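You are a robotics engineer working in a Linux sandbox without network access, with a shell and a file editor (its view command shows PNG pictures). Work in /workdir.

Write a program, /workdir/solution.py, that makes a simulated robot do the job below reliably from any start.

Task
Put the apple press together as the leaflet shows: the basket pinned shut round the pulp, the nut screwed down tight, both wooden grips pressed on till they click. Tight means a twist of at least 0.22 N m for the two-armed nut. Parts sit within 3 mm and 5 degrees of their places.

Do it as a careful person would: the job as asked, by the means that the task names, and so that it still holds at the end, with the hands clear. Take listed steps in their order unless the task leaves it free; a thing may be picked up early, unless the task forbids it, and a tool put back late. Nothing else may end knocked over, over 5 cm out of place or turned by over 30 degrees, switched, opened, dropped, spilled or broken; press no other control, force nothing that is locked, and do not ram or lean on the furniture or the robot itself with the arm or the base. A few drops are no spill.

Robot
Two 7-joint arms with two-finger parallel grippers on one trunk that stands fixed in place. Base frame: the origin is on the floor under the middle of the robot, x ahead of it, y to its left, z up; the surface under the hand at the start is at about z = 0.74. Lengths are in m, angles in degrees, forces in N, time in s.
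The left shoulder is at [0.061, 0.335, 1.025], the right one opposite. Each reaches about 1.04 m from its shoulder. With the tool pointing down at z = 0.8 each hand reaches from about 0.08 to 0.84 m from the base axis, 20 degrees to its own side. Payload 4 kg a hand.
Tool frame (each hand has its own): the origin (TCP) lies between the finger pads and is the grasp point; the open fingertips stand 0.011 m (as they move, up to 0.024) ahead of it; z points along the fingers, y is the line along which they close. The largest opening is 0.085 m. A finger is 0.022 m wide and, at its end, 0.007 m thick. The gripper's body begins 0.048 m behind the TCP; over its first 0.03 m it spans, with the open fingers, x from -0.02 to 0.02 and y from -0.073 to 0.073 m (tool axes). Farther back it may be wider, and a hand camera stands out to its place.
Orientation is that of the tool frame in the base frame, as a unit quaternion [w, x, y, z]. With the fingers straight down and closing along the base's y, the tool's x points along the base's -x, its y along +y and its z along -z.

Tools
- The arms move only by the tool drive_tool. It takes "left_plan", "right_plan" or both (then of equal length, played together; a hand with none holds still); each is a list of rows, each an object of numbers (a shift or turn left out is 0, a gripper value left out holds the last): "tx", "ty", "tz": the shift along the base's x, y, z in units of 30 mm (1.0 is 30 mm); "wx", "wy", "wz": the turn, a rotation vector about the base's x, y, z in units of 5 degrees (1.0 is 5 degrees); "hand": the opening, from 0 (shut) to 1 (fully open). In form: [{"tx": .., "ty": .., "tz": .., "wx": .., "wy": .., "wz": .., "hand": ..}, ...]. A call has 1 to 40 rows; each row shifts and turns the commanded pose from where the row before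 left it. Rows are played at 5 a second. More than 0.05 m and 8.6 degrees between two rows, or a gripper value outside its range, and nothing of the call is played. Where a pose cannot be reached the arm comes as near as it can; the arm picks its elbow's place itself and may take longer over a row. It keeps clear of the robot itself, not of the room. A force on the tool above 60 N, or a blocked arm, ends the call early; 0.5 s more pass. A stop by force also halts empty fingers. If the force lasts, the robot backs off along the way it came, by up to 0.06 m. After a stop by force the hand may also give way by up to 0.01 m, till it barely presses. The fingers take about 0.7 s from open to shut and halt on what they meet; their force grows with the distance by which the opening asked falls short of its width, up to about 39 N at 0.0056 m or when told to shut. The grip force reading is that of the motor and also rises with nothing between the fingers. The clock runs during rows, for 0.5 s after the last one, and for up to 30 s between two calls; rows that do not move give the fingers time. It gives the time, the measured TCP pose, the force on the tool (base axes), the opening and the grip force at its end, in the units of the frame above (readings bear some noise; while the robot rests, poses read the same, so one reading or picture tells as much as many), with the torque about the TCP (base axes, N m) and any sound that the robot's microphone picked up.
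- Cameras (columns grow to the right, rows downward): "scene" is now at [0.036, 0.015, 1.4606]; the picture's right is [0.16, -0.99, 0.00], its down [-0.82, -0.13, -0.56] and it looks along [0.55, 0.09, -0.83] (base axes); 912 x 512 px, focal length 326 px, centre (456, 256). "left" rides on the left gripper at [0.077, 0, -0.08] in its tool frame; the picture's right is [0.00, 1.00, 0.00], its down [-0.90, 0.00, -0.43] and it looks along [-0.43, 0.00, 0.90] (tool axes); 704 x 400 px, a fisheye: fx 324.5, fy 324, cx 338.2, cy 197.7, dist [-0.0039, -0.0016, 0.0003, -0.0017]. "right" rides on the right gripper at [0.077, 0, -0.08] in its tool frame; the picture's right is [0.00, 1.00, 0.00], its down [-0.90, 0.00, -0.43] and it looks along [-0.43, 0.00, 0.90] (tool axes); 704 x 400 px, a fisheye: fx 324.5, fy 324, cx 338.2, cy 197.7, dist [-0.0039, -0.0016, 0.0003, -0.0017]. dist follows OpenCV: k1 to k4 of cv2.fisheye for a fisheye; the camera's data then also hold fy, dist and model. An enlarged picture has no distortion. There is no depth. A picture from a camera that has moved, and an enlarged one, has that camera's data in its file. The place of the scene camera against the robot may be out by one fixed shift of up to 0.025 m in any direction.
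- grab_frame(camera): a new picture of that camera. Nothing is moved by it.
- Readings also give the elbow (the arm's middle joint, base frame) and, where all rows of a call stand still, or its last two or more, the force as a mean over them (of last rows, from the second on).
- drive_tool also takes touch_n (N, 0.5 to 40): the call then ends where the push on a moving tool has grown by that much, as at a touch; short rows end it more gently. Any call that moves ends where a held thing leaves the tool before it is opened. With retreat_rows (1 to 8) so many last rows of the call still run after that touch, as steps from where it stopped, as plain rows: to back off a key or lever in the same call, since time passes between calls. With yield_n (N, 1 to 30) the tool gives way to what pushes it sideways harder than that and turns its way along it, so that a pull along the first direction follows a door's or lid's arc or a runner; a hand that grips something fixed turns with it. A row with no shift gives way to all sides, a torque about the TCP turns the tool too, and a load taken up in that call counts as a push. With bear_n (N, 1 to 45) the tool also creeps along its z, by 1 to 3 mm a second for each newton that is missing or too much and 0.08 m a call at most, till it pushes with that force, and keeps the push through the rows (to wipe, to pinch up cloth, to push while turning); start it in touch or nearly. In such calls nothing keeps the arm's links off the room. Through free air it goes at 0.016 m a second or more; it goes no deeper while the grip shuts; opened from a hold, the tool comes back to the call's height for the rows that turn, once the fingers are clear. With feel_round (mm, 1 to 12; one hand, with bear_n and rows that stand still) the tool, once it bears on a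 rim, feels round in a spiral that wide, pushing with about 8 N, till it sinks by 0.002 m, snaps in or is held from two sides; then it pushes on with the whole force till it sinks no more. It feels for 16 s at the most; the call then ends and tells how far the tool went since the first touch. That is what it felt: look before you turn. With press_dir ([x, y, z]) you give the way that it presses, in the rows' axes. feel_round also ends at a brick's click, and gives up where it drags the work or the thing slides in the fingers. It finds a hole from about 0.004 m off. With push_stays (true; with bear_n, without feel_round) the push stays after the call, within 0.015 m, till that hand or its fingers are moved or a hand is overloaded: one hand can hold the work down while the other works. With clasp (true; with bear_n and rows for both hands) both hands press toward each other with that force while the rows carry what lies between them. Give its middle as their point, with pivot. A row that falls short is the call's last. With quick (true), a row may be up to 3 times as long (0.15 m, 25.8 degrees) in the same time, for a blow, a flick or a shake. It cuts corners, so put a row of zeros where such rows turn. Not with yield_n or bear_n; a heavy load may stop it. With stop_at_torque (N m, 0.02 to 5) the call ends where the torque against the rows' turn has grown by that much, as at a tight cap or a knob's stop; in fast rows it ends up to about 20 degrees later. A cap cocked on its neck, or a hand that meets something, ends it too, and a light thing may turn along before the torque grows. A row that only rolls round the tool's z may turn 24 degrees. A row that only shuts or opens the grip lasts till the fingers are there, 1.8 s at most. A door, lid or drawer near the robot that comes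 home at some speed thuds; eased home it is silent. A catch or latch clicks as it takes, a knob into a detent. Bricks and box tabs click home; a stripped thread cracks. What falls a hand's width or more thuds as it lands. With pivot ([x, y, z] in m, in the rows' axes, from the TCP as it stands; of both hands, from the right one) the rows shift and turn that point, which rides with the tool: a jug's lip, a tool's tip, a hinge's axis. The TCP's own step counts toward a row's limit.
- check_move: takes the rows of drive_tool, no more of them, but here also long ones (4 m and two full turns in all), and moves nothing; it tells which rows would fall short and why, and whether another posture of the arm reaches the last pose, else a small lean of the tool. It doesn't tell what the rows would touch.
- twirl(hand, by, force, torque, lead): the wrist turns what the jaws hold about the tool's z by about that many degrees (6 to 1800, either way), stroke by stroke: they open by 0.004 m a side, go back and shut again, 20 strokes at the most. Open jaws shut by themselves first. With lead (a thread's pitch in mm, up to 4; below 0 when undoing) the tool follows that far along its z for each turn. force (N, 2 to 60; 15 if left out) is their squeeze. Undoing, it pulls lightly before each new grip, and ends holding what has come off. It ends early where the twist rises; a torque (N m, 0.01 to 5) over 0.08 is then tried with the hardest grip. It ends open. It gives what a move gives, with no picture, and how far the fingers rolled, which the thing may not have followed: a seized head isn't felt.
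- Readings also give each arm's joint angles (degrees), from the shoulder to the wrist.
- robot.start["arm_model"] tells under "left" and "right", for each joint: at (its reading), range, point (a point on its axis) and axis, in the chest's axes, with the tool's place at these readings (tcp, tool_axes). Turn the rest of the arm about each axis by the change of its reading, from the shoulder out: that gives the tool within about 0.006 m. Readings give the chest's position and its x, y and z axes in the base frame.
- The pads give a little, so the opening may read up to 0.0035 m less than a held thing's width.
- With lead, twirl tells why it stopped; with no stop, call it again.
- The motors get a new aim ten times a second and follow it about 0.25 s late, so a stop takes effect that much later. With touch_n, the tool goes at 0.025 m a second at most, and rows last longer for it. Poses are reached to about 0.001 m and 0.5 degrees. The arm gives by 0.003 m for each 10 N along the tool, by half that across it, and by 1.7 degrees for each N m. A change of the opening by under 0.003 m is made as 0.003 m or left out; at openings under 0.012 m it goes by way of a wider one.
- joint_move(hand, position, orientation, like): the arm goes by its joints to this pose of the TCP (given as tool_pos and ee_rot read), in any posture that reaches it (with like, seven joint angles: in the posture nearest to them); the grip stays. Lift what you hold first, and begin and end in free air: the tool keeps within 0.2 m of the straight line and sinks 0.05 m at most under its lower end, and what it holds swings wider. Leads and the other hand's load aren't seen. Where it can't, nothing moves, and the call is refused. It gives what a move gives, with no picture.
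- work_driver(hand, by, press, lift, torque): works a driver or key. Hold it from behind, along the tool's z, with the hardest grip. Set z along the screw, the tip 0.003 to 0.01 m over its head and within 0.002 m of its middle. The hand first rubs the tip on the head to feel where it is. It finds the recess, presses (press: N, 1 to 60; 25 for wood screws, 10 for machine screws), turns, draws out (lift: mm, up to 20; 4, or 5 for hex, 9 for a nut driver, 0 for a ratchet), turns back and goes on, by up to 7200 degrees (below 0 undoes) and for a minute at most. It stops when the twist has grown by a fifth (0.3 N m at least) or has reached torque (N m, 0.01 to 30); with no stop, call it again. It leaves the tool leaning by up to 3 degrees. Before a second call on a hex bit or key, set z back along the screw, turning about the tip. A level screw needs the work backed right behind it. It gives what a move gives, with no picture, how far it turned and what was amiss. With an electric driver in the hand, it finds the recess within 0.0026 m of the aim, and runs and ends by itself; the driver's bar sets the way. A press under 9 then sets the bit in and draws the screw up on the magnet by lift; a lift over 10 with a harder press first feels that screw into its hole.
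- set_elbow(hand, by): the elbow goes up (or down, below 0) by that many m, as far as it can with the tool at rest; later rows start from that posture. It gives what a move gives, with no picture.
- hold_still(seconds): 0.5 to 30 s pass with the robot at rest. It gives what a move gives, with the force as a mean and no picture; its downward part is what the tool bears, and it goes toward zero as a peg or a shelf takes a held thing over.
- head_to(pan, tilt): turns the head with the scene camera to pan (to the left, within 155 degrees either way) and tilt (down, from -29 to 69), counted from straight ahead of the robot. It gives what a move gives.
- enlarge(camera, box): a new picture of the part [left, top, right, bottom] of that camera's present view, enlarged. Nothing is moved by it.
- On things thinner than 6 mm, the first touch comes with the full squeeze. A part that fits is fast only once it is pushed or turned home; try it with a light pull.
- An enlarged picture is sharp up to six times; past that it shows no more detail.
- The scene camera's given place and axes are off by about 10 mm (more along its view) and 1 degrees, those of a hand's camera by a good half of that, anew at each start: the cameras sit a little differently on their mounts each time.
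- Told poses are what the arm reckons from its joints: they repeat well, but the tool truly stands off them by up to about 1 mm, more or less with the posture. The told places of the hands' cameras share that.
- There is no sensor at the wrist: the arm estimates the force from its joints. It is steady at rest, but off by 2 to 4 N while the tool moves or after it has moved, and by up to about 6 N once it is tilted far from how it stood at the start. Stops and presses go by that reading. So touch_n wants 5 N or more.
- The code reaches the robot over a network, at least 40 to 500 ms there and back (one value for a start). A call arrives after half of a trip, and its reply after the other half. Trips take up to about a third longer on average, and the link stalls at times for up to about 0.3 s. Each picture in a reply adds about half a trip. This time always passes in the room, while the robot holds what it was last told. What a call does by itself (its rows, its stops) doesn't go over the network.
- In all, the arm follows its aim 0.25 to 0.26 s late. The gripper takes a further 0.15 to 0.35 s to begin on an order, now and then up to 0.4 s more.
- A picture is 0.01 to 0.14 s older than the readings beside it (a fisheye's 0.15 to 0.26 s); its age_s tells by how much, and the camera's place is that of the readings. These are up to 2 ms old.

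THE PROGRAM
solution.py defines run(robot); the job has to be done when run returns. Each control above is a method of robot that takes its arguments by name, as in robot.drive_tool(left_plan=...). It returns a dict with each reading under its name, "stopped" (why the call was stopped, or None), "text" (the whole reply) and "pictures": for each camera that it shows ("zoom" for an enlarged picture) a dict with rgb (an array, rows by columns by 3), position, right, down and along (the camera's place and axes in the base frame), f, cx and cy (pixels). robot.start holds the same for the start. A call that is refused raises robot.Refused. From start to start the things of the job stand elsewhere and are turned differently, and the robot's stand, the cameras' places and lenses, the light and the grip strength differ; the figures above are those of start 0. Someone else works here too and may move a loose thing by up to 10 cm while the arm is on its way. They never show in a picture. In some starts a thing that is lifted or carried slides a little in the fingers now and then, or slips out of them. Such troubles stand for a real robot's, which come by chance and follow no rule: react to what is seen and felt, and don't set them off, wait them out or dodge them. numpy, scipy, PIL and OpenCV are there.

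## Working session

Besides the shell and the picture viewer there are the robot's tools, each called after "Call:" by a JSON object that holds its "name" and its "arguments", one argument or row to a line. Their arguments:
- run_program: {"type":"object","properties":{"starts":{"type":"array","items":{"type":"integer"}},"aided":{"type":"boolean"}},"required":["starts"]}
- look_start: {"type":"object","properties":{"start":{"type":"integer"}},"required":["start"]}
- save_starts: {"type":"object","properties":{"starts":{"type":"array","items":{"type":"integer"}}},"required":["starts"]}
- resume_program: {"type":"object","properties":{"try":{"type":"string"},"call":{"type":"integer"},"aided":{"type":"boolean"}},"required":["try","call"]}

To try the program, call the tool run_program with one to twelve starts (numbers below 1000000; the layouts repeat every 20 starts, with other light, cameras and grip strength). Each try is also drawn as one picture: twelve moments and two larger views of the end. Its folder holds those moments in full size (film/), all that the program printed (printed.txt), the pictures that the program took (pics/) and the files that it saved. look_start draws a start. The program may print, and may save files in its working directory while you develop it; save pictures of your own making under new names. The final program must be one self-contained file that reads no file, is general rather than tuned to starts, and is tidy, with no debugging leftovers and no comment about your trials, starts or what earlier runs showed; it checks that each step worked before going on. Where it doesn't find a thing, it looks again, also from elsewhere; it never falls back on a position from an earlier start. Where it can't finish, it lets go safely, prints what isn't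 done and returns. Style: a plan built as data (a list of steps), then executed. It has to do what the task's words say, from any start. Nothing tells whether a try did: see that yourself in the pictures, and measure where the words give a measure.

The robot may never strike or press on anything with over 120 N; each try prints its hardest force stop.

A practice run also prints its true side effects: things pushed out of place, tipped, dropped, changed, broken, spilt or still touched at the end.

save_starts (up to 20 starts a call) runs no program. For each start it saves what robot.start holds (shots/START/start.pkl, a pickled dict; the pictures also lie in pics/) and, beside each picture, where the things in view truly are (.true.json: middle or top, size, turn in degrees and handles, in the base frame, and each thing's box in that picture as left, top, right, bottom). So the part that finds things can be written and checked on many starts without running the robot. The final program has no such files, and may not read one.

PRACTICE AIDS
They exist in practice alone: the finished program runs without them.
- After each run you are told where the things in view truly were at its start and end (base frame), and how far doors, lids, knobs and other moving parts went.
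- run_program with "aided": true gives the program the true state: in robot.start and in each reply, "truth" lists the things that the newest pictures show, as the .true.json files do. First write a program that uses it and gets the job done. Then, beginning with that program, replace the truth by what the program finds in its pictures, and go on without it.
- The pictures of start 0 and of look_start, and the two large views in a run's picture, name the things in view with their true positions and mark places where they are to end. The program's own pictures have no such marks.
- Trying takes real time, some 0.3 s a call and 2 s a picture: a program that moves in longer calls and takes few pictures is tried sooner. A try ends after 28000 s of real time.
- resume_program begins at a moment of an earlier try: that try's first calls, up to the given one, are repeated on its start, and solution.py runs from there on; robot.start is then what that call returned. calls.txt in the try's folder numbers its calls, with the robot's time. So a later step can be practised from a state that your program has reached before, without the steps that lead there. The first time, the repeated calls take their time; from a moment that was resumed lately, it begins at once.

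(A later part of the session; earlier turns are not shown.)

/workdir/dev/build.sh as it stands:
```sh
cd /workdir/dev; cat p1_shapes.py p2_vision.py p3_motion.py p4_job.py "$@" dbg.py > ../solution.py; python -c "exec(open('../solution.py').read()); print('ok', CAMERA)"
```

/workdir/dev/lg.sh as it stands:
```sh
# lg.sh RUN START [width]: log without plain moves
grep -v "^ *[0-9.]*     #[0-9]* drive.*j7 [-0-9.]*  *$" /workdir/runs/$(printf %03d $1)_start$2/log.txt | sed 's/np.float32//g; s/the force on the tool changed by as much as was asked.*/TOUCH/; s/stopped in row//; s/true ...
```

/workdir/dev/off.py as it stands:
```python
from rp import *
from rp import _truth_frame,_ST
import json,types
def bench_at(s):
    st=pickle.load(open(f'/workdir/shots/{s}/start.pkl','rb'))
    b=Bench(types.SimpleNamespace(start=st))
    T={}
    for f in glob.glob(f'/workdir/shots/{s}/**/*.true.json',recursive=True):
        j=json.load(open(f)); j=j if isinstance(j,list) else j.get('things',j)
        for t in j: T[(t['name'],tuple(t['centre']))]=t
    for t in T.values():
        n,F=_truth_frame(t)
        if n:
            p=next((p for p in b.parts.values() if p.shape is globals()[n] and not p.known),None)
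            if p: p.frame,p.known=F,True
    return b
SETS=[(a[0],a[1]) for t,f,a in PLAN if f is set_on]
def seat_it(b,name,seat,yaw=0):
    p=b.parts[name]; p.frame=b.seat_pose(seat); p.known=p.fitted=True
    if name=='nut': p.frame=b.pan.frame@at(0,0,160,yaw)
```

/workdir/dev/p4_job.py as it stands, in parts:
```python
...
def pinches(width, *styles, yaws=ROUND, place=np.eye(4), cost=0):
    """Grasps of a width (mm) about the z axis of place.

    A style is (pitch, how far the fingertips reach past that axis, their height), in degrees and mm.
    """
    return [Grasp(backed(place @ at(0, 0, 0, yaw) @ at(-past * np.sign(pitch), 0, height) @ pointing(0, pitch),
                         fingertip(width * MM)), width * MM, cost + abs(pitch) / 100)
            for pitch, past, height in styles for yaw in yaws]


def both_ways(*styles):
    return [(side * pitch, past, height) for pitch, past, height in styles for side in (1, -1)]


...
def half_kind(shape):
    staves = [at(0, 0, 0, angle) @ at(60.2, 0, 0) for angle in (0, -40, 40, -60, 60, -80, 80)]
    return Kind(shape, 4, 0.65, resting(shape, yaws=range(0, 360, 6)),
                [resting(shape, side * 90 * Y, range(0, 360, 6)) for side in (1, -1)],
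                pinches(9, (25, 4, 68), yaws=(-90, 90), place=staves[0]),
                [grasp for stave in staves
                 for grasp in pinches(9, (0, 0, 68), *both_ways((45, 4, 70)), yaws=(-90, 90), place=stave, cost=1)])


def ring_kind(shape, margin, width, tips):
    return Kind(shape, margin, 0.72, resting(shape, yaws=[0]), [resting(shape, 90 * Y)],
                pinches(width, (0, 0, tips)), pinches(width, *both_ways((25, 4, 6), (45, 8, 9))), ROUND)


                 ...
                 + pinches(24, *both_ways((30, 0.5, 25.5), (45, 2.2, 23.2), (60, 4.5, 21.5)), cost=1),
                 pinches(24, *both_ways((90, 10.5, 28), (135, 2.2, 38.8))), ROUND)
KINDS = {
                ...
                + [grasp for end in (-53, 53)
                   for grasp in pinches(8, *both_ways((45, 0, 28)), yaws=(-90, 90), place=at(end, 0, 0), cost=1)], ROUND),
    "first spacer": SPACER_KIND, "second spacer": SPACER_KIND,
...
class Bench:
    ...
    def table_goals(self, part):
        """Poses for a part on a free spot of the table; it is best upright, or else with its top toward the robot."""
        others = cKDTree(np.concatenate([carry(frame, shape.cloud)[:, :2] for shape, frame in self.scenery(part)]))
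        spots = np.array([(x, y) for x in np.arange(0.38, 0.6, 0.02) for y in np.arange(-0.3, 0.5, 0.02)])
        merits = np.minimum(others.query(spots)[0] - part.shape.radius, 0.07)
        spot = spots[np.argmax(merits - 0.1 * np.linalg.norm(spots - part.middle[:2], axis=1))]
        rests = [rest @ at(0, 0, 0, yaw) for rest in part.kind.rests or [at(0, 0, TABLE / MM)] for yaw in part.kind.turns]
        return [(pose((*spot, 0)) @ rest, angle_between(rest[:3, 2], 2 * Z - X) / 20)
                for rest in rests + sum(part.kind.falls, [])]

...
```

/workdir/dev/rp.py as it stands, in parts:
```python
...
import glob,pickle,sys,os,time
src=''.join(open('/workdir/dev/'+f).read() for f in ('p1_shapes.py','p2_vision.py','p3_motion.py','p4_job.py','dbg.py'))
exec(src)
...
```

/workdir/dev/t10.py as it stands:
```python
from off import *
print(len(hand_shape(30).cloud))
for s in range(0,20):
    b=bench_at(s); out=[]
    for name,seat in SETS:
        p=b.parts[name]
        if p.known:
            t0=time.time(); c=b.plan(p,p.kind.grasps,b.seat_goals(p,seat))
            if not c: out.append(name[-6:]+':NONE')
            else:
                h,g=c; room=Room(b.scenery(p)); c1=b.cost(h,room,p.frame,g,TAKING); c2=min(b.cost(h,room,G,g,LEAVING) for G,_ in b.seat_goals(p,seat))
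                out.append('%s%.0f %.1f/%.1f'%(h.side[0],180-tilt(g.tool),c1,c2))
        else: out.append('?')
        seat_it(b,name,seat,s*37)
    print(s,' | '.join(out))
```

```bash
cd /workdir/dev; python - <<'E'
s=open('p4_job.py').read()
s=s.replace("cost + abs(pitch) / 100)","cost + abs(pitch) / 100 + 0.5 * (pitch < 0))")
s=s.replace("pinches(9, (25, 4, 68), yaws=(-90, 90), place=staves[0])","pinches(9, *both_ways((25, 4, 68)), yaws=(-90, 90), place=staves[0])")
s=s.replace("both_ways((25, 4, 6), (45, 8, 9))","both_ways((25, 4, 6), (45, 8, 9), (90, 10, 5))")
s=s.replace("(135, 2.2, 38.8)","(135, 2.2, 31.8)").replace("both_ways((45, 0, 28))","both_ways((45, 0, 28), (90, 6, 32))")
s=s.replace("np.arange(0.38, 0.6, 0.02)","np.arange(0.48, 0.61, 0.02)")
open('p4_job.py','w').write(s)
E
(timeout 550 python t11.py "second pin" "first grip" > /tmp/o1.txt 2>&1; python t10.py | cut -c1-170 >> /tmp/o1.txt &); timeout 550 python t11.py nut "red-eyed half" washer; sleep 25; cat /tmp/o1.txt
```

```text
nut 0 a45>0,Dr0(r190 3s) a45>0,Dr0(r154 2s) a45>0,Dr0(r169 1s) a45>0,Dr0(r317 1s) a45>0,Dr0(r251 1s) a45>0,Dr0(r180 2s) a45>0,Dr0(r208 2s) NONE(r111 0s) a45>0,Dr0(r303 2s) a45>0,Dl0(r163 2s) a90>90,a45>0,Dr0(r219 3s) a45>0,Dr0(r157 2s) a45>0,Dr0(r146 2s) a90>90,a45>0,Dr0(r258 3s) a90>90,a90>90,a90>90,(r261 2s) a45>0,Dr0(r253 2s) a45>0,Dl0(r181 1s) a45>0,Dl0(r175 2s) a45>0,Dr0(r186 2s) a45>0,Dl0(r181 1s)
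red-eyed half 0 a45>0,Dl25(r240 0s) a45>0,Dl25(r221 1s) a45>0,Dl25(r164 0s) a45>0,Dl25(r255 1s) a45>0,Dl25(r227 0s) a45>0,Dl25(r306 0s) a45>0,Dl25(r214 0s) a45>0,Dl25(r225 0s) a45>0,Dl25(r180 1s) NONE(r184 0s) a45>0,Dl25(r192 0s) a45>0,Dl25(r150 1s) a45>0,Dl25(r189 0s) a45>0,Dl25(r223 0s) a45>0,Dl25(r241 0s) a45>0,Dl25(r266 0s) a45>0,Dl25(r293 1s) a45>0,Dl25(r166 0s) a45>0,Dl25(r170 0s) a45>0,Dl25(r213 0s)
red-eyed half 1 a45>0,Dl25(r227 0s) a45>0,Dl25(r212 0s) a45>0,Dl25(r179 1s) a45>0,Dl25(r249 1s) a45>0,Dl25(r247 0s) NONE(r173 0s) a45>0,Dl25(r275 1s) a45>0,Dl25(r197 0s) a45>0,Dl25(r169 1s) a45>0,Dl25(r182 0s) a45>0,Dl25(r240 0s) NONE(r139 0s) a45>0,Dl25(r188 1s) a45>0,Dl25(r165 1s) a45>0,Dl25(r195 0s) a45>0,Dl25(r274 0s) a45>0,Dl25(r195 0s) a45>0,Dl25(r150 0s) a45>0,a25>0,a25>0,(r161 4s) NONE(r171 0s)
washer 0 a45>0,Dr0(r292 0s) a90>90,a90>90,a45>0,(r158 1s) a90>90,a90>90,a45>0,(r207 1s) a90>90,a90>90,a25>0,(r172 1s) a45>0,Dr0(r248 0s) a90>90,a45>0,Dr0(r241 1s) a90>90,a90>90,a45>0,(r138 1s) NONE(r115 0s) a25>0,Dr0(r140 0s) a90>90,a45>0,Dr0(r165 1s) a90>90,a90>90,a90>90,(r331 1s) a90>90,a45>0,Dr0(r214 1s) a25>0,Dr0(r281 1s) a90>90,a25>0,Dr0(r256 1s) a45>0,Dr0(r190 0s) a90>90,a45>0,Dr0(r203 1s) a45>0,Dr0(r328 0s) a25>0,Dl0(r112 0s) a25>0,Dr0(r122 0s) a45>0,Dr0(r351 0s)
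second pin 0 Dl60(r287 0s) Dl60(r400 0s) a90>90,Dl60(r161 0s) Dl60(r189 0s) Dl45(r376 0s) Dl60(r229 0s) Dl60(r260 0s) Dl30(r240 0s) Dl30(r294 0s) Dl60(r226 0s) Dl60(r358 0s) Dl60(r164 0s) Dr30(r231 0s) Dl60(r188 0s) Dr60(r192 0s) Dl60(r232 0s) a90>90,Dr30(r197 0s) Dl60(r304 0s) a90>90,Dl45(r345 0s) a90>90,Dl45(r413 0s)
first grip 0 Dr45(r383 0s) Dr30(r305 0s) Dr30(r176 0s) a90>90,a90>90,Dr45(r210 1s) Dr60(r223 0s) Dr60(r255 0s) Dr45(r349 0s) a90>90,a90>90,a90>90,(r402 0s) Dr60(r265 0s) a90>90,a90>90,Dr30(r154 0s) Dr45(r238 0s) a90>90,Dr60(r364 0s) a90>90,Dr45(r150 0s) Dr60(r229 0s) Dr45(r313 0s) Dr45(r309 0s) a90>90,Dr60(r325 0s) Dr60(r242 0s) a90>90,Dr45(r371 0s) a90>90,Dr45(r191 0s)
first grip 1 a135>90,Dr45(r350 0s) a135>180,a135>180,a135>180,(r240 1s) a135>180,a135>180,a135>180,(r225 1s) a135>90,a90>90,Dr45(r201 1s) a135>180,a135>180,a135>180,(r131 1s) a135>180,a135>180,a135>180,(r257 1s) a135>90,a90>90,Dr45(r182 1s) a135>180,a135>90,Dr45(r287 1s) a135>90,Dr45(r344 0s) a135>180,a135>180,a135>180,(r330 1s) a135>180,a135>180,a135>180,(r180 1s) a135>180,a135>180,a135>180,(r330 1s) a135>90,Dr45(r253 1s) a135>180,a135>180,a135>180,(r140 1s) a135>180,a135>180,a135>180,(r168 1s) a135>90,Dr45(r150 1s) a135>90,Dr45(r189 1s) a135>90,Dr45(r298 1s) a135>90,Dr60(r269 0s) a135>180,a135>180,a135>180,(r203 1s)
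3001
0 l25 0.0/0.4 | r25 0.4/0.3 | l0 0.0/0.2 | l0 0.0/0.2 | r25 0.0/0.1 | r0 0.0/0.4 | r0 0.0/0.5 | r0 0.1/0.7 | l0 1.0/0.0 | r25 0.1/0.0 | r25 0.0/0.0
1 l25 0.3/0.3 | l25 0.5/0.4 | l0 0.0/0.2 | l0 0.0/0.1 | r25 0.0/0.1 | r0 0.2/0.0 | r0 0.0/0.0 | r0 0.1/0.0 | r0 0.2/0.0 | r0 0.0/0.0 | r25 0.1/0.0
2 l25 0.1/0.3 | r25 0.4/0.3 | l0 0.0/0.1 | l0 0.0/0.1 | r25 0.0/0.1 | r0 0.0/0.0 | r0 0.0/0.0 | r0 0.1/0.0 | r0 0.1/0.0 | r0 0.0/0.0 | r25 0.0/0.0
3 l25 0.2/0.4 | r25 0.1/0.3 | l0 0.0/0.2 | l0 0.0/0.2 | r25 0.0/0.1 | l0 0.4/0.0 | r0 0.0/0.6 | r0 0.0/0.8 | l0 1.0/0.0 | r25 0.0/0.0 | r25 0.1/0.0
4 l25 0.1/0.4 | l25 0.1/0.4 | l0 0.1/0.2 | l0 0.0/0.2 | r25 0.0/0.1 | l0 0.2/0.0 | r0 0.0/0.3 | r0 0.0/0.4 | r0 0.1/0.6 | r25 0.1/0.0 | r25 0.1/0.0
5 l25 0.2/0.3 | r25 0.5/0.3 | l0 0.0/0.2 | l0 0.0/0.1 | r25 0.0/0.1 | r0 0.0/0.2 | r0 0.0/0.2 | r0 0.1/0.3 | l0 0.5/0.0 | r25 0.0/0.0 | r0 0.0/0.1
6 l25 0.1/0.3 | r25 0.1/0.3 | l0 0.0/0.3 | l0 0.0/0.1 | r25 0.0/0.1 | l0 0.5/0.0 | r0 0.0/0.0 | r0 0.0/0.0 | r0 0.2/0.0 | r25 0.0/0.0 | r0 0.0/0.0
7 l25 0.2/0.4 | r25 0.3/0.3 | l0 0.0/0.2 | l0 0.0/0.2 | r25 0.0/0.1 | r0 0.0/0.2 | r0 0.0/0.3 | r0 0.1/0.4 | r0 0.1/0.5 | r25 0.1/0.0 | r0 0.0/0.1
8 l25 0.1/0.4 | r25 0.2/0.3 | l0 0.0/0.2 | l0 0.0/0.1 | r25 0.0/0.1 | r0 0.0/0.2 | r0 0.0/0.2 | r0 0.0/0.3 | r0 0.3/0.4 | r25 0.1/0.0 | r0 0.0/0.2
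9 l25 0.1/0.3 | r25 0.7/0.3 | l0 0.0/0.2 | l0 0.0/0.1 | r25 0.0/0.1 | r0 0.0/0.1 | r0 0.0/0.1 | r0 0.4/0.2 | r0 0.0/0.2 | r0 0.0/0.1 | r25 0.1/0.0
10 l25 0.1/0.3 | r25 0.3/0.3 | l0 0.0/0.2 | l0 0.0/0.1 | r25 0.0/0.1 | r0 0.0/0.0 | r0 0.0/0.0 | r0 0.0/0.0 | r0 0.1/0.0 | r0 0.0/0.0 | r25 0.1/0.0
11 l25 0.3/0.3 | l25 0.2/0.4 | l0 0.1/0.1 | l0 0.0/0.1 | r25 0.0/0.1 | r0 0.0/0.1 | r0 0.0/0.1 | r0 0.0/0.1 | r0 0.1/0.2 | r0 0.1/0.0 | r25 0.0/0.0
12 l25 0.1/0.3 | r25 0.3/0.3 | l0 0.0/0.2 | l0 0.1/0.1 | r25 0.0/0.1 | r0 0.0/0.0 | r0 0.0/0.0 | r0 0.1/0.1 | r0 0.2/0.1 | r0 0.0/0.0 | r25 0.1/0.0
13 l25 0.5/0.4 | l25 0.2/0.4 | l0 0.0/0.2 | l0 0.0/0.1 | r25 0.0/0.1 | l0 0.2/0.0 | r0 0.0/0.4 | r0 0.1/0.6 | r0 0.2/0.8 | r25 0.0/0.0 | r25 0.0/0.0
14 l25 0.1/0.4 | l25 0.3/0.4 | l0 0.0/0.3 | l0 0.0/0.1 | r25 0.0/0.1 | r0 0.0/0.1 | r0 0.0/0.1 | r0 0.0/0.1 | r0 0.1/0.2 | r25 0.1/0.0 | r0 0.0/0.1
15 l25 0.1/0.4 | r25 0.4/0.4 | l0 0.0/0.2 | l0 0.0/0.1 | r25 0.0/0.1 | r0 0.0/0.1 | r0 0.0/0.1 | r0 0.1/0.1 | r0 0.0/0.2 | r25 0.1/0.0 | r0 0.0/0.1
16 l25 0.2/0.4 | r25 0.4/0.3 | l0 0.0/0.2 | l0 0.0/0.2 | r25 0.0/0.1 | l0 0.2/0.0 | r0 0.0/0.5 | r0 0.1/0.7 | l0 0.2/0.0 | r25 0.0/0.0 | r0 0.0/0.2
17 l25 0.1/0.4 | l25 0.2/0.4 | l0 0.0/0.2 | l0 0.0/0.2 | r25 0.0/0.1 | l0 0.3/0.0 | r0 0.0/0.5 | r0 0.6/0.6 | l0 0.2/0.0 | r25 0.1/0.0 | r0 0.0/0.2
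18 l25 0.2/0.3 | l25 0.2/0.4 | l0 0.1/0.2 | l0 0.0/0.1 | r25 0.0/0.1 | r0 0.0/0.2 | r0 0.0/0.2 | r0 0.0/0.3 | r0 0.2/0.4 | r25 0.0/0.0 | r25 0.1/0.0
19 l25 0.2/0.3 | l25 0.3/0.4 | l0 0.0/0.2 | l0 0.0/0.1 | r25 0.0/0.1 | r0 0.0/0.1 | r0 0.0/0.1 | r0 0.1/0.1 | r0 0.2/0.1 | r0 0.0/0.1 | r25 0.1/0.0
```

```bash
cd /workdir/dev; sed -i 's/np.arange(0.48, 0.61, 0.02)/np.arange(0.52, 0.63, 0.02)/' p4_job.py; sh build.sh
```

```text
ok [[ 0.   -0.9  -0.43  0.08]
 [ 1.    0.    0.    0.  ]
 [ 0.   -0.43  0.9  -0.08]
 [ 0.    0.    0.    1.  ]]
```

Call:
{"name": "run_program", "arguments": {
  "starts": [7,12],
  "aided": true
}}

```text
start 7: the program ran to its end; ended at 1146 s after 491 calls; force stops 1, the hardest at 67 N; side effects: none; picture: runs/016_start7/film.png
truly, at the start (base frame, m): iron press pan middle [0.505, 0.102, 0.83], turned -98.0 degrees; basket half with black eyes middle [0.589, 0.314, 0.783], turned -96.0 degrees; basket half with red eyes middle [0.377, 0.33, 0.783], turned 108.0 degrees; pressing disc middle [0.608, -0.125, 0.756], turned -102.0 degrees; thick steel washer middle [0.408, -0.234, 0.744], turned -82.0 degrees; brass-headed pin middle [0.398, 0.482, 0.771], turned -104.0 degrees; dark spacer block middle [0.474, -0.043, 0.747], turned -91.0 degrees; brass-headed pin middle [0.568, 0.529, 0.771], turned -74.0 degrees; dark spacer block middle [0.459, -0.152, 0.747], turned -86.0 degrees; two-armed nut middle [0.341, -0.096, 0.76], turned -87.0 degrees; wooden grip middle [0.485, -0.283, 0.761], turned -79.0 degrees; wooden grip middle [0.627, -0.272, 0.761], turned -128.0 degrees; leaflet middle [0.773, 0.173, 0.873], turned -84.0 degrees
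truly, at the end (base frame, m): iron press pan middle [0.505, 0.105, 0.83], turned -109.0 degrees; basket half with black eyes middle [0.545, 0.091, 0.813], turned -108.0 degrees; basket half with red eyes middle [0.491, 0.108, 0.813], turned 72.0 degrees; pressing disc middle [0.519, 0.102, 0.846], turned 180.0 degrees; thick steel washer middle [0.518, 0.101, 0.896], turned -72.0 degrees; brass-headed pin middle [0.494, 0.024, 0.838], turned 130.0 degrees; dark spacer block middle [0.519, 0.101, 0.884], turned -28.0 degrees; brass-headed pin middle [0.542, 0.175, 0.838], turned 169.0 degrees; dark spacer block middle [0.518, 0.101, 0.869], turned -60.0 degrees; two-armed nut middle [0.518, 0.101, 0.92], turned -143.0 degrees; wooden grip middle [0.56, 0.132, 0.941], turned -136.0 degrees; wooden grip middle [0.477, 0.069, 0.941], turned -97.0 degrees; pin holder middle [0.397, 0.482, 0.758], turned -104.0 degrees; pin holder middle [0.568, 0.529, 0.758], turned -74.0 degrees
Setback: the pictures of the right camera don't agree on the pan.
Setback: the pictures of the right camera don't agree on the pan.
Setback: the pictures of the right camera don't agree on the pan.
Setback: the pictures of the right camera don't agree on the pan.
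Setback: the pictures of the right camera don't agree on the pan.
Setback: the left arm was stopped on its way.
Setback: the fingers missed the first spacer.
The press is put together.

start 12: the program ran to its end; ended at 1765 s after 852 calls; force stops 0; side effects: none; picture: runs/016_start12/film.png
truly, at the start (base frame, m): iron press pan middle [0.45, 0.098, 0.83], turned -91.0 degrees; basket half with black eyes middle [0.65, 0.337, 0.783], turned -64.0 degrees; basket half with red eyes middle [0.338, 0.332, 0.783], turned 88.0 degrees; pressing disc middle [0.552, -0.118, 0.756], turned -98.0 degrees; thick steel washer middle [0.383, -0.207, 0.744], turned -56.0 degrees; brass-headed pin middle [0.532, 0.386, 0.771], turned -84.0 degrees; dark spacer block middle [0.381, -0.04, 0.747], turned -86.0 degrees; brass-headed pin middle [0.669, 0.489, 0.771], turned -83.0 degrees; dark spacer block middle [0.444, -0.127, 0.747], turned -85.0 degrees; two-armed nut middle [0.305, -0.1, 0.76], turned -76.0 degrees; wooden grip middle [0.531, -0.237, 0.761], turned -86.0 degrees; wooden grip middle [0.554, -0.33, 0.761], turned -53.0 degrees; pin holder middle [0.532, 0.386, 0.758], turned -84.0 degrees; leaflet middle [0.742, -0.013, 0.873], turned -86.0 degrees; pin holder middle [0.669, 0.489, 0.758], turned -83.0 degrees
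truly, at the end (base frame, m): iron press pan middle [0.401, 0.097, 0.83], turned 118.0 degrees; basket half with black eyes middle [0.364, 0.076, 0.813], turned 119.0 degrees; basket half with red eyes middle [0.414, 0.104, 0.813], turned -61.0 degrees; pressing disc middle [0.389, 0.09, 0.846], turned 42.0 degrees; thick steel washer middle [0.388, 0.089, 0.896], turned -174.0 degrees; brass-headed pin middle [0.35, 0.16, 0.838], turned 32.0 degrees; dark spacer block middle [0.389, 0.09, 0.884], turned -138.0 degrees; brass-headed pin middle [0.428, 0.021, 0.838], turned 31.0 degrees; dark spacer block middle [0.389, 0.09, 0.869], turned 136.0 degrees; two-armed nut middle [0.389, 0.09, 0.92], turned 49.0 degrees; wooden grip middle [0.355, 0.051, 0.941], turned -44.0 degrees; wooden grip middle [0.423, 0.13, 0.941], turned -17.0 degrees
Setback: the pictures of the right camera don't agree on the pan.
Setback: the second spacer slipped out of the fingers.
Setback: the first grip isn't on its stud.
Setback: the first grip isn't on its stud.
The press is put together.
```

```bash
cd /workdir; sh dev/lg.sh 16 7 190 | head -40; grep -n "stopped on its way" -B12 runs/016_start7/log.txt | cut -c1-260
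```

```text
   0.0 STEP find_pan () 0
  12.6 STEP calibrate ('right',) 0
  22.5     #5 drive r [ 515.4   96.5 1099.3] yaw 124.6 lean 0.0 F [-1.5, -2.5, 0.8] w 0.0853 j7 -101.9  ['right hand out of reach, approached as far as the arm can: row 20 (row 20: joint 6 a
  35.6   fit #12 PAN q 0.43 [520.2 103.3 740. ] yaw 173.4 tilt 0.0 d [-0.6 -2.  -0. ] | E [ 2.2  3.1 -0. ] yaw 1.4 tt 0
  35.6   fit #12 PAN q 0.51 [519.5 100.2 740. ] yaw 172.3 tilt 0.0 d [-1.2 -5.  -0. ] | E [ 1.5  0.1 -0. ] yaw 0.3 tt 0
  35.6 SAY Setback: the pictures of the right camera don't agree on the pan.
  35.6 STEP calibrate ('right',) 1
  39.2     #13 drive r [ 544.2   95.2 1071.9] yaw -36.8 lean 0.4 F [-0.5, -1.2, -1.8] w 0.0853 j7 99.4  ['right hand out of reach, approached as far as the arm can: row 4 (row 4: joint 4, 6 
  51.0     #19 drive r [ 543.3   94.3 1075.2] yaw -36.8 lean 0.4 F [-1.2, -2.0, -1.0] w 0.0853 j7 100.3  ['right hand out of reach, approached as far as the arm can: row 1 (row 1: joint 4, 6
  52.1     #21 drive r [ 542.8   93.6 1079.4] yaw -36.8 lean 0.7 F [-1.5, -2.4, 0.0] w 0.0853 j7 100.7  ['right hand out of reach, approached as far as the arm can: row 1 (row 1: joint 4, 6 
  56.0     #22 drive l [ 581.4  186.7 1104. ] yaw 164.5 lean 13.2 F [-3.5, 22.3, 3.8] w 0.0832 j7 1.7  ['left hand out of reach, approached as far as the arm can: row 16 (row 16: the arm wou
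  80.0   fit #32 PAN q 0.40 [518.2 100.5 739.9] yaw 170.8 tilt 0.0 d [ 1.2 -1.5 -0.1] | E [ 0.2  0.4 -0.1] yaw -1.2 tt 0
  80.0   fit #32 PAN q 0.52 [519.1 100.3 740. ] yaw 171.6 tilt 0.0 d [ 2.1 -1.7 -0. ] | E [ 1.1  0.1 -0. ] yaw -0.4 tt 0
  80.0 SAY Setback: the pictures of the right camera don't agree on the pan.
  80.0 STEP calibrate ('right',) 2
  84.6     #33 drive r [ 541.4   93.3 1079.3] yaw -30.2 lean 0.6 F [-1.4, -0.9, -1.2] w 0.0853 j7 106.8  ['right hand out of reach, approached as far as the arm can: row 4 (row 4: joint 4, 6
 112.6   fit #44 PAN q 0.41 [518.4 100.8 740. ] yaw 171.3 tilt 0.0 d [ 1.4 -1.2  0. ] | E [0.5 0.6 0. ] yaw -0.7 tt 0
 112.6   fit #44 PAN q 0.53 [519.  100.5 739.9] yaw 171.4 tilt 0.0 d [ 2.  -1.5 -0.1] | E [ 1.   0.3 -0.1] yaw -0.6 tt 0
 112.6 SAY Setback: the pictures of the right camera don't agree on the pan.
 112.6 STEP calibrate ('right',) 3
 115.8     #45 drive r [ 542.    88.9 1079.3] yaw -37.2 lean 0.3 F [-1.8, 0.1, -1.0] w 0.0853 j7 98.4  ['right hand out of reach, approached as far as the arm can: row 4 (row 4: joint 6 at i
 143.4   fit #56 PAN q 0.42 [518.1 101.3 740. ] yaw 170.6 tilt 0.0 d [ 1.8 -0.2 -0. ] | E [ 0.1  1.1 -0. ] yaw -1.4 tt 0
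 143.4   fit #56 PAN q 0.52 [519.  100.3 739.9] yaw 171.4 tilt 0.0 d [ 2.7 -1.2 -0.1] | E [ 1.   0.1 -0.1] yaw -0.6 tt 0
 143.4 SAY Setback: the pictures of the right camera don't agree on the pan.
 143.4 STEP calibrate ('right',) 4
 147.6     #57 drive r [ 543.    90.8 1072.8] yaw -32.3 lean 0.3 F [-0.7, -1.8, 0.6] w 0.0853 j7 103.4  ['right hand out of reach, approached as far as the arm can: row 4 (row 4: joint 4, 6 
 175.4   fit #68 PAN q 0.44 [517.5 101.6 740. ] yaw 172.4 tilt 0.0 d [ 2.  -1.4  0. ] | E [-0.5  1.4  0. ] yaw 0.4 tt 0
 175.4   fit #68 PAN q 0.53 [519.  100.4 739.9] yaw 171.3 tilt 0.0 d [ 3.5 -2.6 -0.1] | E [ 1.1  0.2 -0.1] yaw -0.7 tt 0
 175.4 SAY Setback: the pictures of the right camera don't agree on the pan.
 175.4 STEP calibrate ('right',) 5
 179.6     #69 drive r [ 543.8   91.8 1071.9] yaw -26.0 lean 0.2 F [-1.7, -1.0, -0.5] w 0.0853 j7 111.3  ['right hand out of reach, approached as far as the arm can: row 4 (row 4: joint 4, 6
 189.7     #73 drive r [ 543.7   91.6 1071.6] yaw -26.0 lean 0.2 F [-3.3, -1.3, 0.0] w 0.0853 j7 111.4  ['right hand out of reach, approached as far as the arm can: row 2 (row 2: joint 4, 6 
 205.6   fit #80 PAN q 0.47 [513.2  98.5 740. ] yaw 170.4 tilt 0.0 d [ 2.2 -0.  -0. ] | E [-4.7 -1.7 -0. ] yaw -1.6 tt 0
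 205.6   fit #80 PAN q 0.80 [519.1 100.7 739.5] yaw 172.0 tilt 0.0 d [ 8.1  2.2 -0.5] | E [ 1.2  0.5 -0.5] yaw 0.0 tt 0
 205.6 STEP calibrate ('left',) 0
 209.4     #81 drive r [ 543.5   93.  1073.9] yaw -19.6 lean 0.3 F [-1.6, -0.4, -0.1] w 0.0853 j7 116.3  ['right hand out of reach, approached as far as the arm can: row 4 (row 4: joint 4, 6
 217.3     #82 drive l [ 511.   192.9 1101.5] yaw 75.1 lean 7.0 F [15.7, 34.5, 12.7] w 0.0853 j7 53.7  ['left hand out of reach, approached as far as the arm can: row 19 (row 19: the arm wou
 219.0     #84 drive l [ 507.4  175.8 1101.7] yaw 86.2 lean 13.0 F [6.6, 40.0, 8.4] w 0.0853 j7 41.9  ['left hand out of reach, approached as far as the arm can: row 4 (row 4: the arm would 
 220.8     #86 drive l [ 501.8  161.6 1104. ] yaw 94.9 lean 15.6 F [0.2, 0.8, -1.5] w 0.0853 j7 33.9  ['stops so far: 1, the hardest at 67 N', ' 4 (left hand): the force on the tool passed i
 220.8 SAY Setback: the left arm was stopped on its way.
65- 188.7     #72 drive l [ 322.7  585.3 1094.7] yaw -155.3 lean 3.7 F [0.4, -1.2, -2.3] w 0.0853 j7 20.4  
66- 189.7     #73 drive r [ 543.7   91.6 1071.6] yaw -26.0 lean 0.2 F [-3.3, -1.3, 0.0] w 0.0853 j7 111.4  ['right hand out of reach, approached as far as the arm can: row 2 (row 2: joint 4, 6 at its end (1 is at the shoulder); short by 0.001 m and 8.0 degree'
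67- 196.6     #75 drive r [492.9  95.7 965. ] yaw -173.7 lean 25.0 F [-1.7, 0.8, 1.3] w 0.0853 j7 -87.6  
68- 201.7     #77 drive r [535.7  65.4 964.9] yaw -79.0 lean 25.1 F [-1.4, -1.7, -0.1] w 0.0853 j7 31.2  
69- 205.6     #79 drive r [544.1  94.2 989.7] yaw -19.6 lean 0.3 F [-1.5, -1.8, -0.5] w 0.0853 j7 97.8  
70- 205.6   fit #80 PAN q 0.47 [513.2  98.5 740. ] yaw 170.4 tilt 0.0 d [ 2.2 -0.  -0. ] | true-err [-4.7 -1.7 -0. ] yaw -1.6 truetilt 0
71- 205.6   fit #80 PAN q 0.80 [519.1 100.7 739.5] yaw 172.0 tilt 0.0 d [ 8.1  2.2 -0.5] | true-err [ 1.2  0.5 -0.5] yaw 0.0 truetilt 0
72- 205.6 STEP calibrate ('left',) 0
73- 209.4     #81 drive r [ 543.5   93.  1073.9] yaw -19.6 lean 0.3 F [-1.6, -0.4, -0.1] w 0.0853 j7 116.3  ['right hand out of reach, approached as far as the arm can: row 4 (row 4: joint 4, 6 at its end (1 is at the shoulder); short by 0.026 m and 0.0 degree
74- 217.3     #82 drive l [ 511.   192.9 1101.5] yaw 75.1 lean 7.0 F [15.7, 34.5, 12.7] w 0.0853 j7 53.7  ['left hand out of reach, approached as far as the arm can: row 19 (row 19: the arm would meet the other arm; short by 0.017 m and 5.0 degrees)']
75- 219.0     #84 drive l [ 507.4  175.8 1101.7] yaw 86.2 lean 13.0 F [6.6, 40.0, 8.4] w 0.0853 j7 41.9  ['left hand out of reach, approached as far as the arm can: row 4 (row 4: the arm would meet the other arm; short by 0.004 m and 3.0 degrees)']
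76- 220.8     #86 drive l [ 501.8  161.6 1104. ] yaw 94.9 lean 15.6 F [0.2, 0.8, -1.5] w 0.0853 j7 33.9  ['stops so far: 1, the hardest at 67 N', 'stopped in row 4 (left hand): the force on the tool passed its limit at 67 N (the readings are from after the sto
77: 220.8 SAY Setback: the left arm was stopped on its way.
```

```bash
cd /workdir; sh dev/lg.sh 16 12 190 | sed -n '/STEP screw/,/STEP set_on/p' | grep -v "fit #.*PAN\|hold_\|touch_n" | awk '/twist/{printf "%s ",$4; next} {print}' | grep -v "fit #" | cut -c1-330 | head -60
```

```text
 626.5 STEP screw_down (160,) 0
 640.3     #260 drive r [394.1  84.8 937.2] yaw -179.9 lean 0.3 F [1.1, -0.3, 0.6] w 0.0419 j7 -13.2 {'stop_at_torque': 0.24} [' 10 (right hand): the torque grew by the amount asked; the com
 711.5     #308 drive r [392.3  84.6 936.6] yaw 121.4 lean 0.1 F [0.9, -0.3, 1.3] w 0.0419 j7 -67.4 {'stop_at_torque': 0.24} 
 734.3     #314 drive r [393.5  85.6 936.9] yaw 121.6 lean 0.5 F [1.0, -2.1, 0.7] w 0.0425 j7 -67.5 {'stop_at_torque': 0.24} 
 759.5     #320 drive r [393.5  84.7 934.8] yaw 121.8 lean 0.3 F [0.2, -1.3, 0.8] w 0.0419 j7 -67.0 {'stop_at_torque': 0.24} 
 786.0       TRUTH two-armed nut [393.  84. 928.] tilt 0 yaw -12.0 foot 0.908
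 786.0     #326 drive r [393.1  84.5 935.5] yaw 121.8 lean 0.4 F [0.5, -1.6, 0.1] w 0.0425 j7 -67.2 {'stop_at_torque': 0.24} 
 808.7     #332 drive r [393.7  84.7 932.9] yaw 121.8 lean 0.2 F [1.2, -2.5, 1.5] w 0.0419 j7 -66.8 {'stop_at_torque': 0.24} 
 831.7     #338 drive r [393.5  84.8 932.8] yaw -154.7 lean 0.4 F [0.2, -0.8, 1.5] w 0.0419 j7 10.4 {'stop_at_torque': 0.24} [' 25 (right hand): the torque grew by the amount asked; the comm
 905.2     #386 drive r [392.4  84.4 932.3] yaw 121.7 lean 0.0 F [0.9, -0.6, 0.1] w 0.0419 j7 -66.9 {'stop_at_torque': 0.24} 
 928.3     #392 drive r [393.6  83.6 932.1] yaw 122.0 lean 0.3 F [1.0, -1.1, 0.8] w 0.0419 j7 -66.2 {'stop_at_torque': 0.24} 
 952.5       TRUTH two-armed nut [393.  84. 924.] tilt 0 yaw -14.0 foot 0.904
 952.5     #398 drive r [391.9  85.7 931.4] yaw 121.8 lean 0.2 F [1.2, -1.4, 0.6] w 0.0419 j7 -66.5 {'stop_at_torque': 0.24} 
 968.9     #404 drive r [394.4  84.6 929.7] yaw -38.9 lean 0.3 F [1.1, -0.5, 2.3] w 0.0419 j7 114.7 {'stop_at_torque': 0.24} [' 6 (right hand): the torque grew by the amount asked; the comma
1043.0     #452 drive r [393.4  84.1 929.3] yaw -125.2 lean 0.1 F [2.2, 0.4, 1.5] w 0.0419 j7 38.2 {'stop_at_torque': 0.24} [' 19 (right hand): the torque grew by the amount asked; the comma
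1115.5     #500 drive r [393.4  85.4 928.7] yaw 121.6 lean 0.1 F [0.1, -1.0, 1.9] w 0.0419 j7 -66.4 {'stop_at_torque': 0.24} 
1138.4     #506 drive r [392.7  85.3 929.7] yaw 121.6 lean 0.5 F [-0.2, -1.6, 0.6] w 0.0425 j7 -66.4 {'stop_at_torque': 0.24} 
1161.6     #512 drive r [393.7  84.7 928.1] yaw 122.0 lean 0.2 F [2.2, -0.8, -0.1] w 0.0419 j7 -66.2 {'stop_at_torque': 0.24} 
1184.3     #518 drive r [393.3  84.3 926.7] yaw 121.6 lean 0.3 F [0.8, -1.6, 2.1] w 0.0419 j7 -66.1 {'stop_at_torque': 0.24} 
1206.4       TRUTH two-armed nut [393.  84. 920.] tilt 0 yaw -145.0 foot 0.9
1206.4     #524 drive r [393.5  84.4 926.9] yaw 169.8 lean 0.5 F [1.8, -1.2, -0.3] w 0.0419 j7 -20.6 {'stop_at_torque': 0.24} [' 32 (right hand): the torque grew by the amount asked; the com
-0.13 -0.03 -0.05 -0.06 0.02 0.09 0.14 0.05 0.16 -0.06 0.14 0.27 0.53 -0.14 0.04 1251.3       TRUTH brass-headed pin [375.   7. 838.] tilt 0 yaw 168.0 foot 0.811
1251.3       TRUTH brass-headed pin [410. 163. 838.] tilt 0 yaw 167.0 foot 0.811
-0.04 -0.04 -0.12 -0.07 1262.7       TRUTH basket half with red eyes [365.  92. 813.] tilt 0 yaw 76.0 foot 0.77
0.01 1266.0       TRUTH iron press pan [379.  89. 830.] tilt 0 yaw -108.0 foot 0.74
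1266.0       TRUTH basket half with black eyes [419.  76. 813.] tilt 0 yaw -109.0 foot 0.77
1266.0       TRUTH brass-headed pin [366.  10. 838.] tilt 0 yaw 162.0 foot 0.811
1266.0       TRUTH brass-headed pin [417. 161. 838.] tilt 0 yaw 161.0 foot 0.811
1279.4       TRUTH basket half with red eyes [365.  97. 813.] tilt 0 yaw 67.0 foot 0.77
1279.4       TRUTH brass-headed pin [360.  13. 838.] tilt 0 yaw 157.0 foot 0.811
1279.4       TRUTH brass-headed pin [422. 160. 838.] tilt 0 yaw 157.0 foot 0.811
1279.4     #572 drive r [392.1  84.9 927.1] yaw 137.3 lean 0.3 F [-0.6, -1.0, 1.4] w 0.0425 j7 -51.2 {'stop_at_torque': 0.24} [' 10 (right hand): the torque grew by the amount asked; the com
-0.03 -0.11 -0.14 -0.11 -0.05 0.12 1297.8       TRUTH brass-headed pin [426. 157. 838.] tilt 0 yaw 154.0 foot 0.811
-0.18 1301.1       TRUTH basket half with black eyes [416.  72. 813.] tilt 0 yaw -120.0 foot 0.77
1301.1       TRUTH brass-headed pin [352.  18. 838.] tilt 0 yaw 150.0 foot 0.811
1301.1       TRUTH brass-headed pin [431. 155. 838.] tilt 0 yaw 150.0 foot 0.811
0.02 0.02 -0.09 1311.5       TRUTH iron press pan [380.  93. 830.] tilt 0 yaw -124.0 foot 0.74
1311.5       TRUTH basket half with red eyes [368. 101. 813.] tilt 0 yaw 56.0 foot 0.77
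1311.5       TRUTH brass-headed pin [346.  20. 838.] tilt 0 yaw 146.0 foot 0.811
1311.5       TRUTH brass-headed pin [436. 152. 838.] tilt 0 yaw 146.0 foot 0.811
0.51 -0.13 -0.05 1318.8       TRUTH basket half with black eyes [414.  68. 812.] tilt 0 yaw -129.0 foot 0.77
1318.8       TRUTH brass-headed pin [342.  24. 838.] tilt 0 yaw 142.0 foot 0.811
1318.8       TRUTH brass-headed pin [441. 148. 838.] tilt 0 yaw 141.0 foot 0.811
-0.2 -0.2 -0.2 0.58 1330.8       TRUTH basket half with red eyes [371. 106. 813.] tilt 0 yaw 45.0 foot 0.77
1330.8       TRUTH brass-headed pin [335.  30. 838.] tilt 0 yaw 136.0 foot 0.811
1330.8       TRUTH brass-headed pin [447. 143. 838.] tilt 0 yaw 135.0 foot 0.811
-0.17 -0.17 -0.15 1339.7       TRUTH basket half with black eyes [410.  65. 813.] tilt 0 yaw -138.0 foot 0.77
1339.7       TRUTH brass-headed pin [332.  33. 838.] tilt 0 yaw 132.0 foot 0.811
1339.7       TRUTH brass-headed pin [450. 139. 838.] tilt 0 yaw 132.0 foot 0.811
1358.2     #620 drive r [389.8  85.6 927.5] yaw -72.0 lean 0.3 F [0.9, -1.1, 1.1] w 0.0419 j7 86.9 {'stop_at_torque': 0.24} [' 9 (right hand): the torque grew by the amount asked; the comman
1359.4     #621 drive r [391.2  84.8 928. ] yaw -70.3 lean 0.2 F [2.6, -0.8, 2.4] w 0.0475 j7 88.5  [' 2 (right hand): the held thing left the tool; the commanded pose is now the measured on
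-0.25 -0.22 -0.2 -0.11 1371.4       TRUTH iron press pan [383.  96. 830.] tilt 0 yaw -145.0 foot 0.74
1371.4       TRUTH basket half with red eyes [375. 108. 813.] tilt 0 yaw 35.0 foot 0.77
1371.4       TRUTH brass-headed pin [326.  40. 838.] tilt 0 yaw 126.0 foot 0.811
1371.4       TRUTH brass-headed pin [455. 132. 838.] tilt 0 yaw 125.0 foot 0.811
-0.33 -0.23 -0.18 1380.1       TRUTH basket half with black eyes [406.  62. 813.] tilt 0 yaw -148.0 foot 0.77
1380.1       TRUTH brass-headed pin [323.  45. 838.] tilt 0 yaw 122.0 foot 0.811
1380.1       TRUTH brass-headed pin [459. 128. 838.] tilt 0 yaw 122.0 foot 0.811
-0.11 -0.22 -0.11 1390.3       TRUTH basket half with red eyes [378. 111. 813.] tilt 0 yaw 26.0 foot 0.77
1390.3       TRUTH brass-headed pin [320.  51. 838.] tilt 0 yaw 117.0 foot 0.811
```

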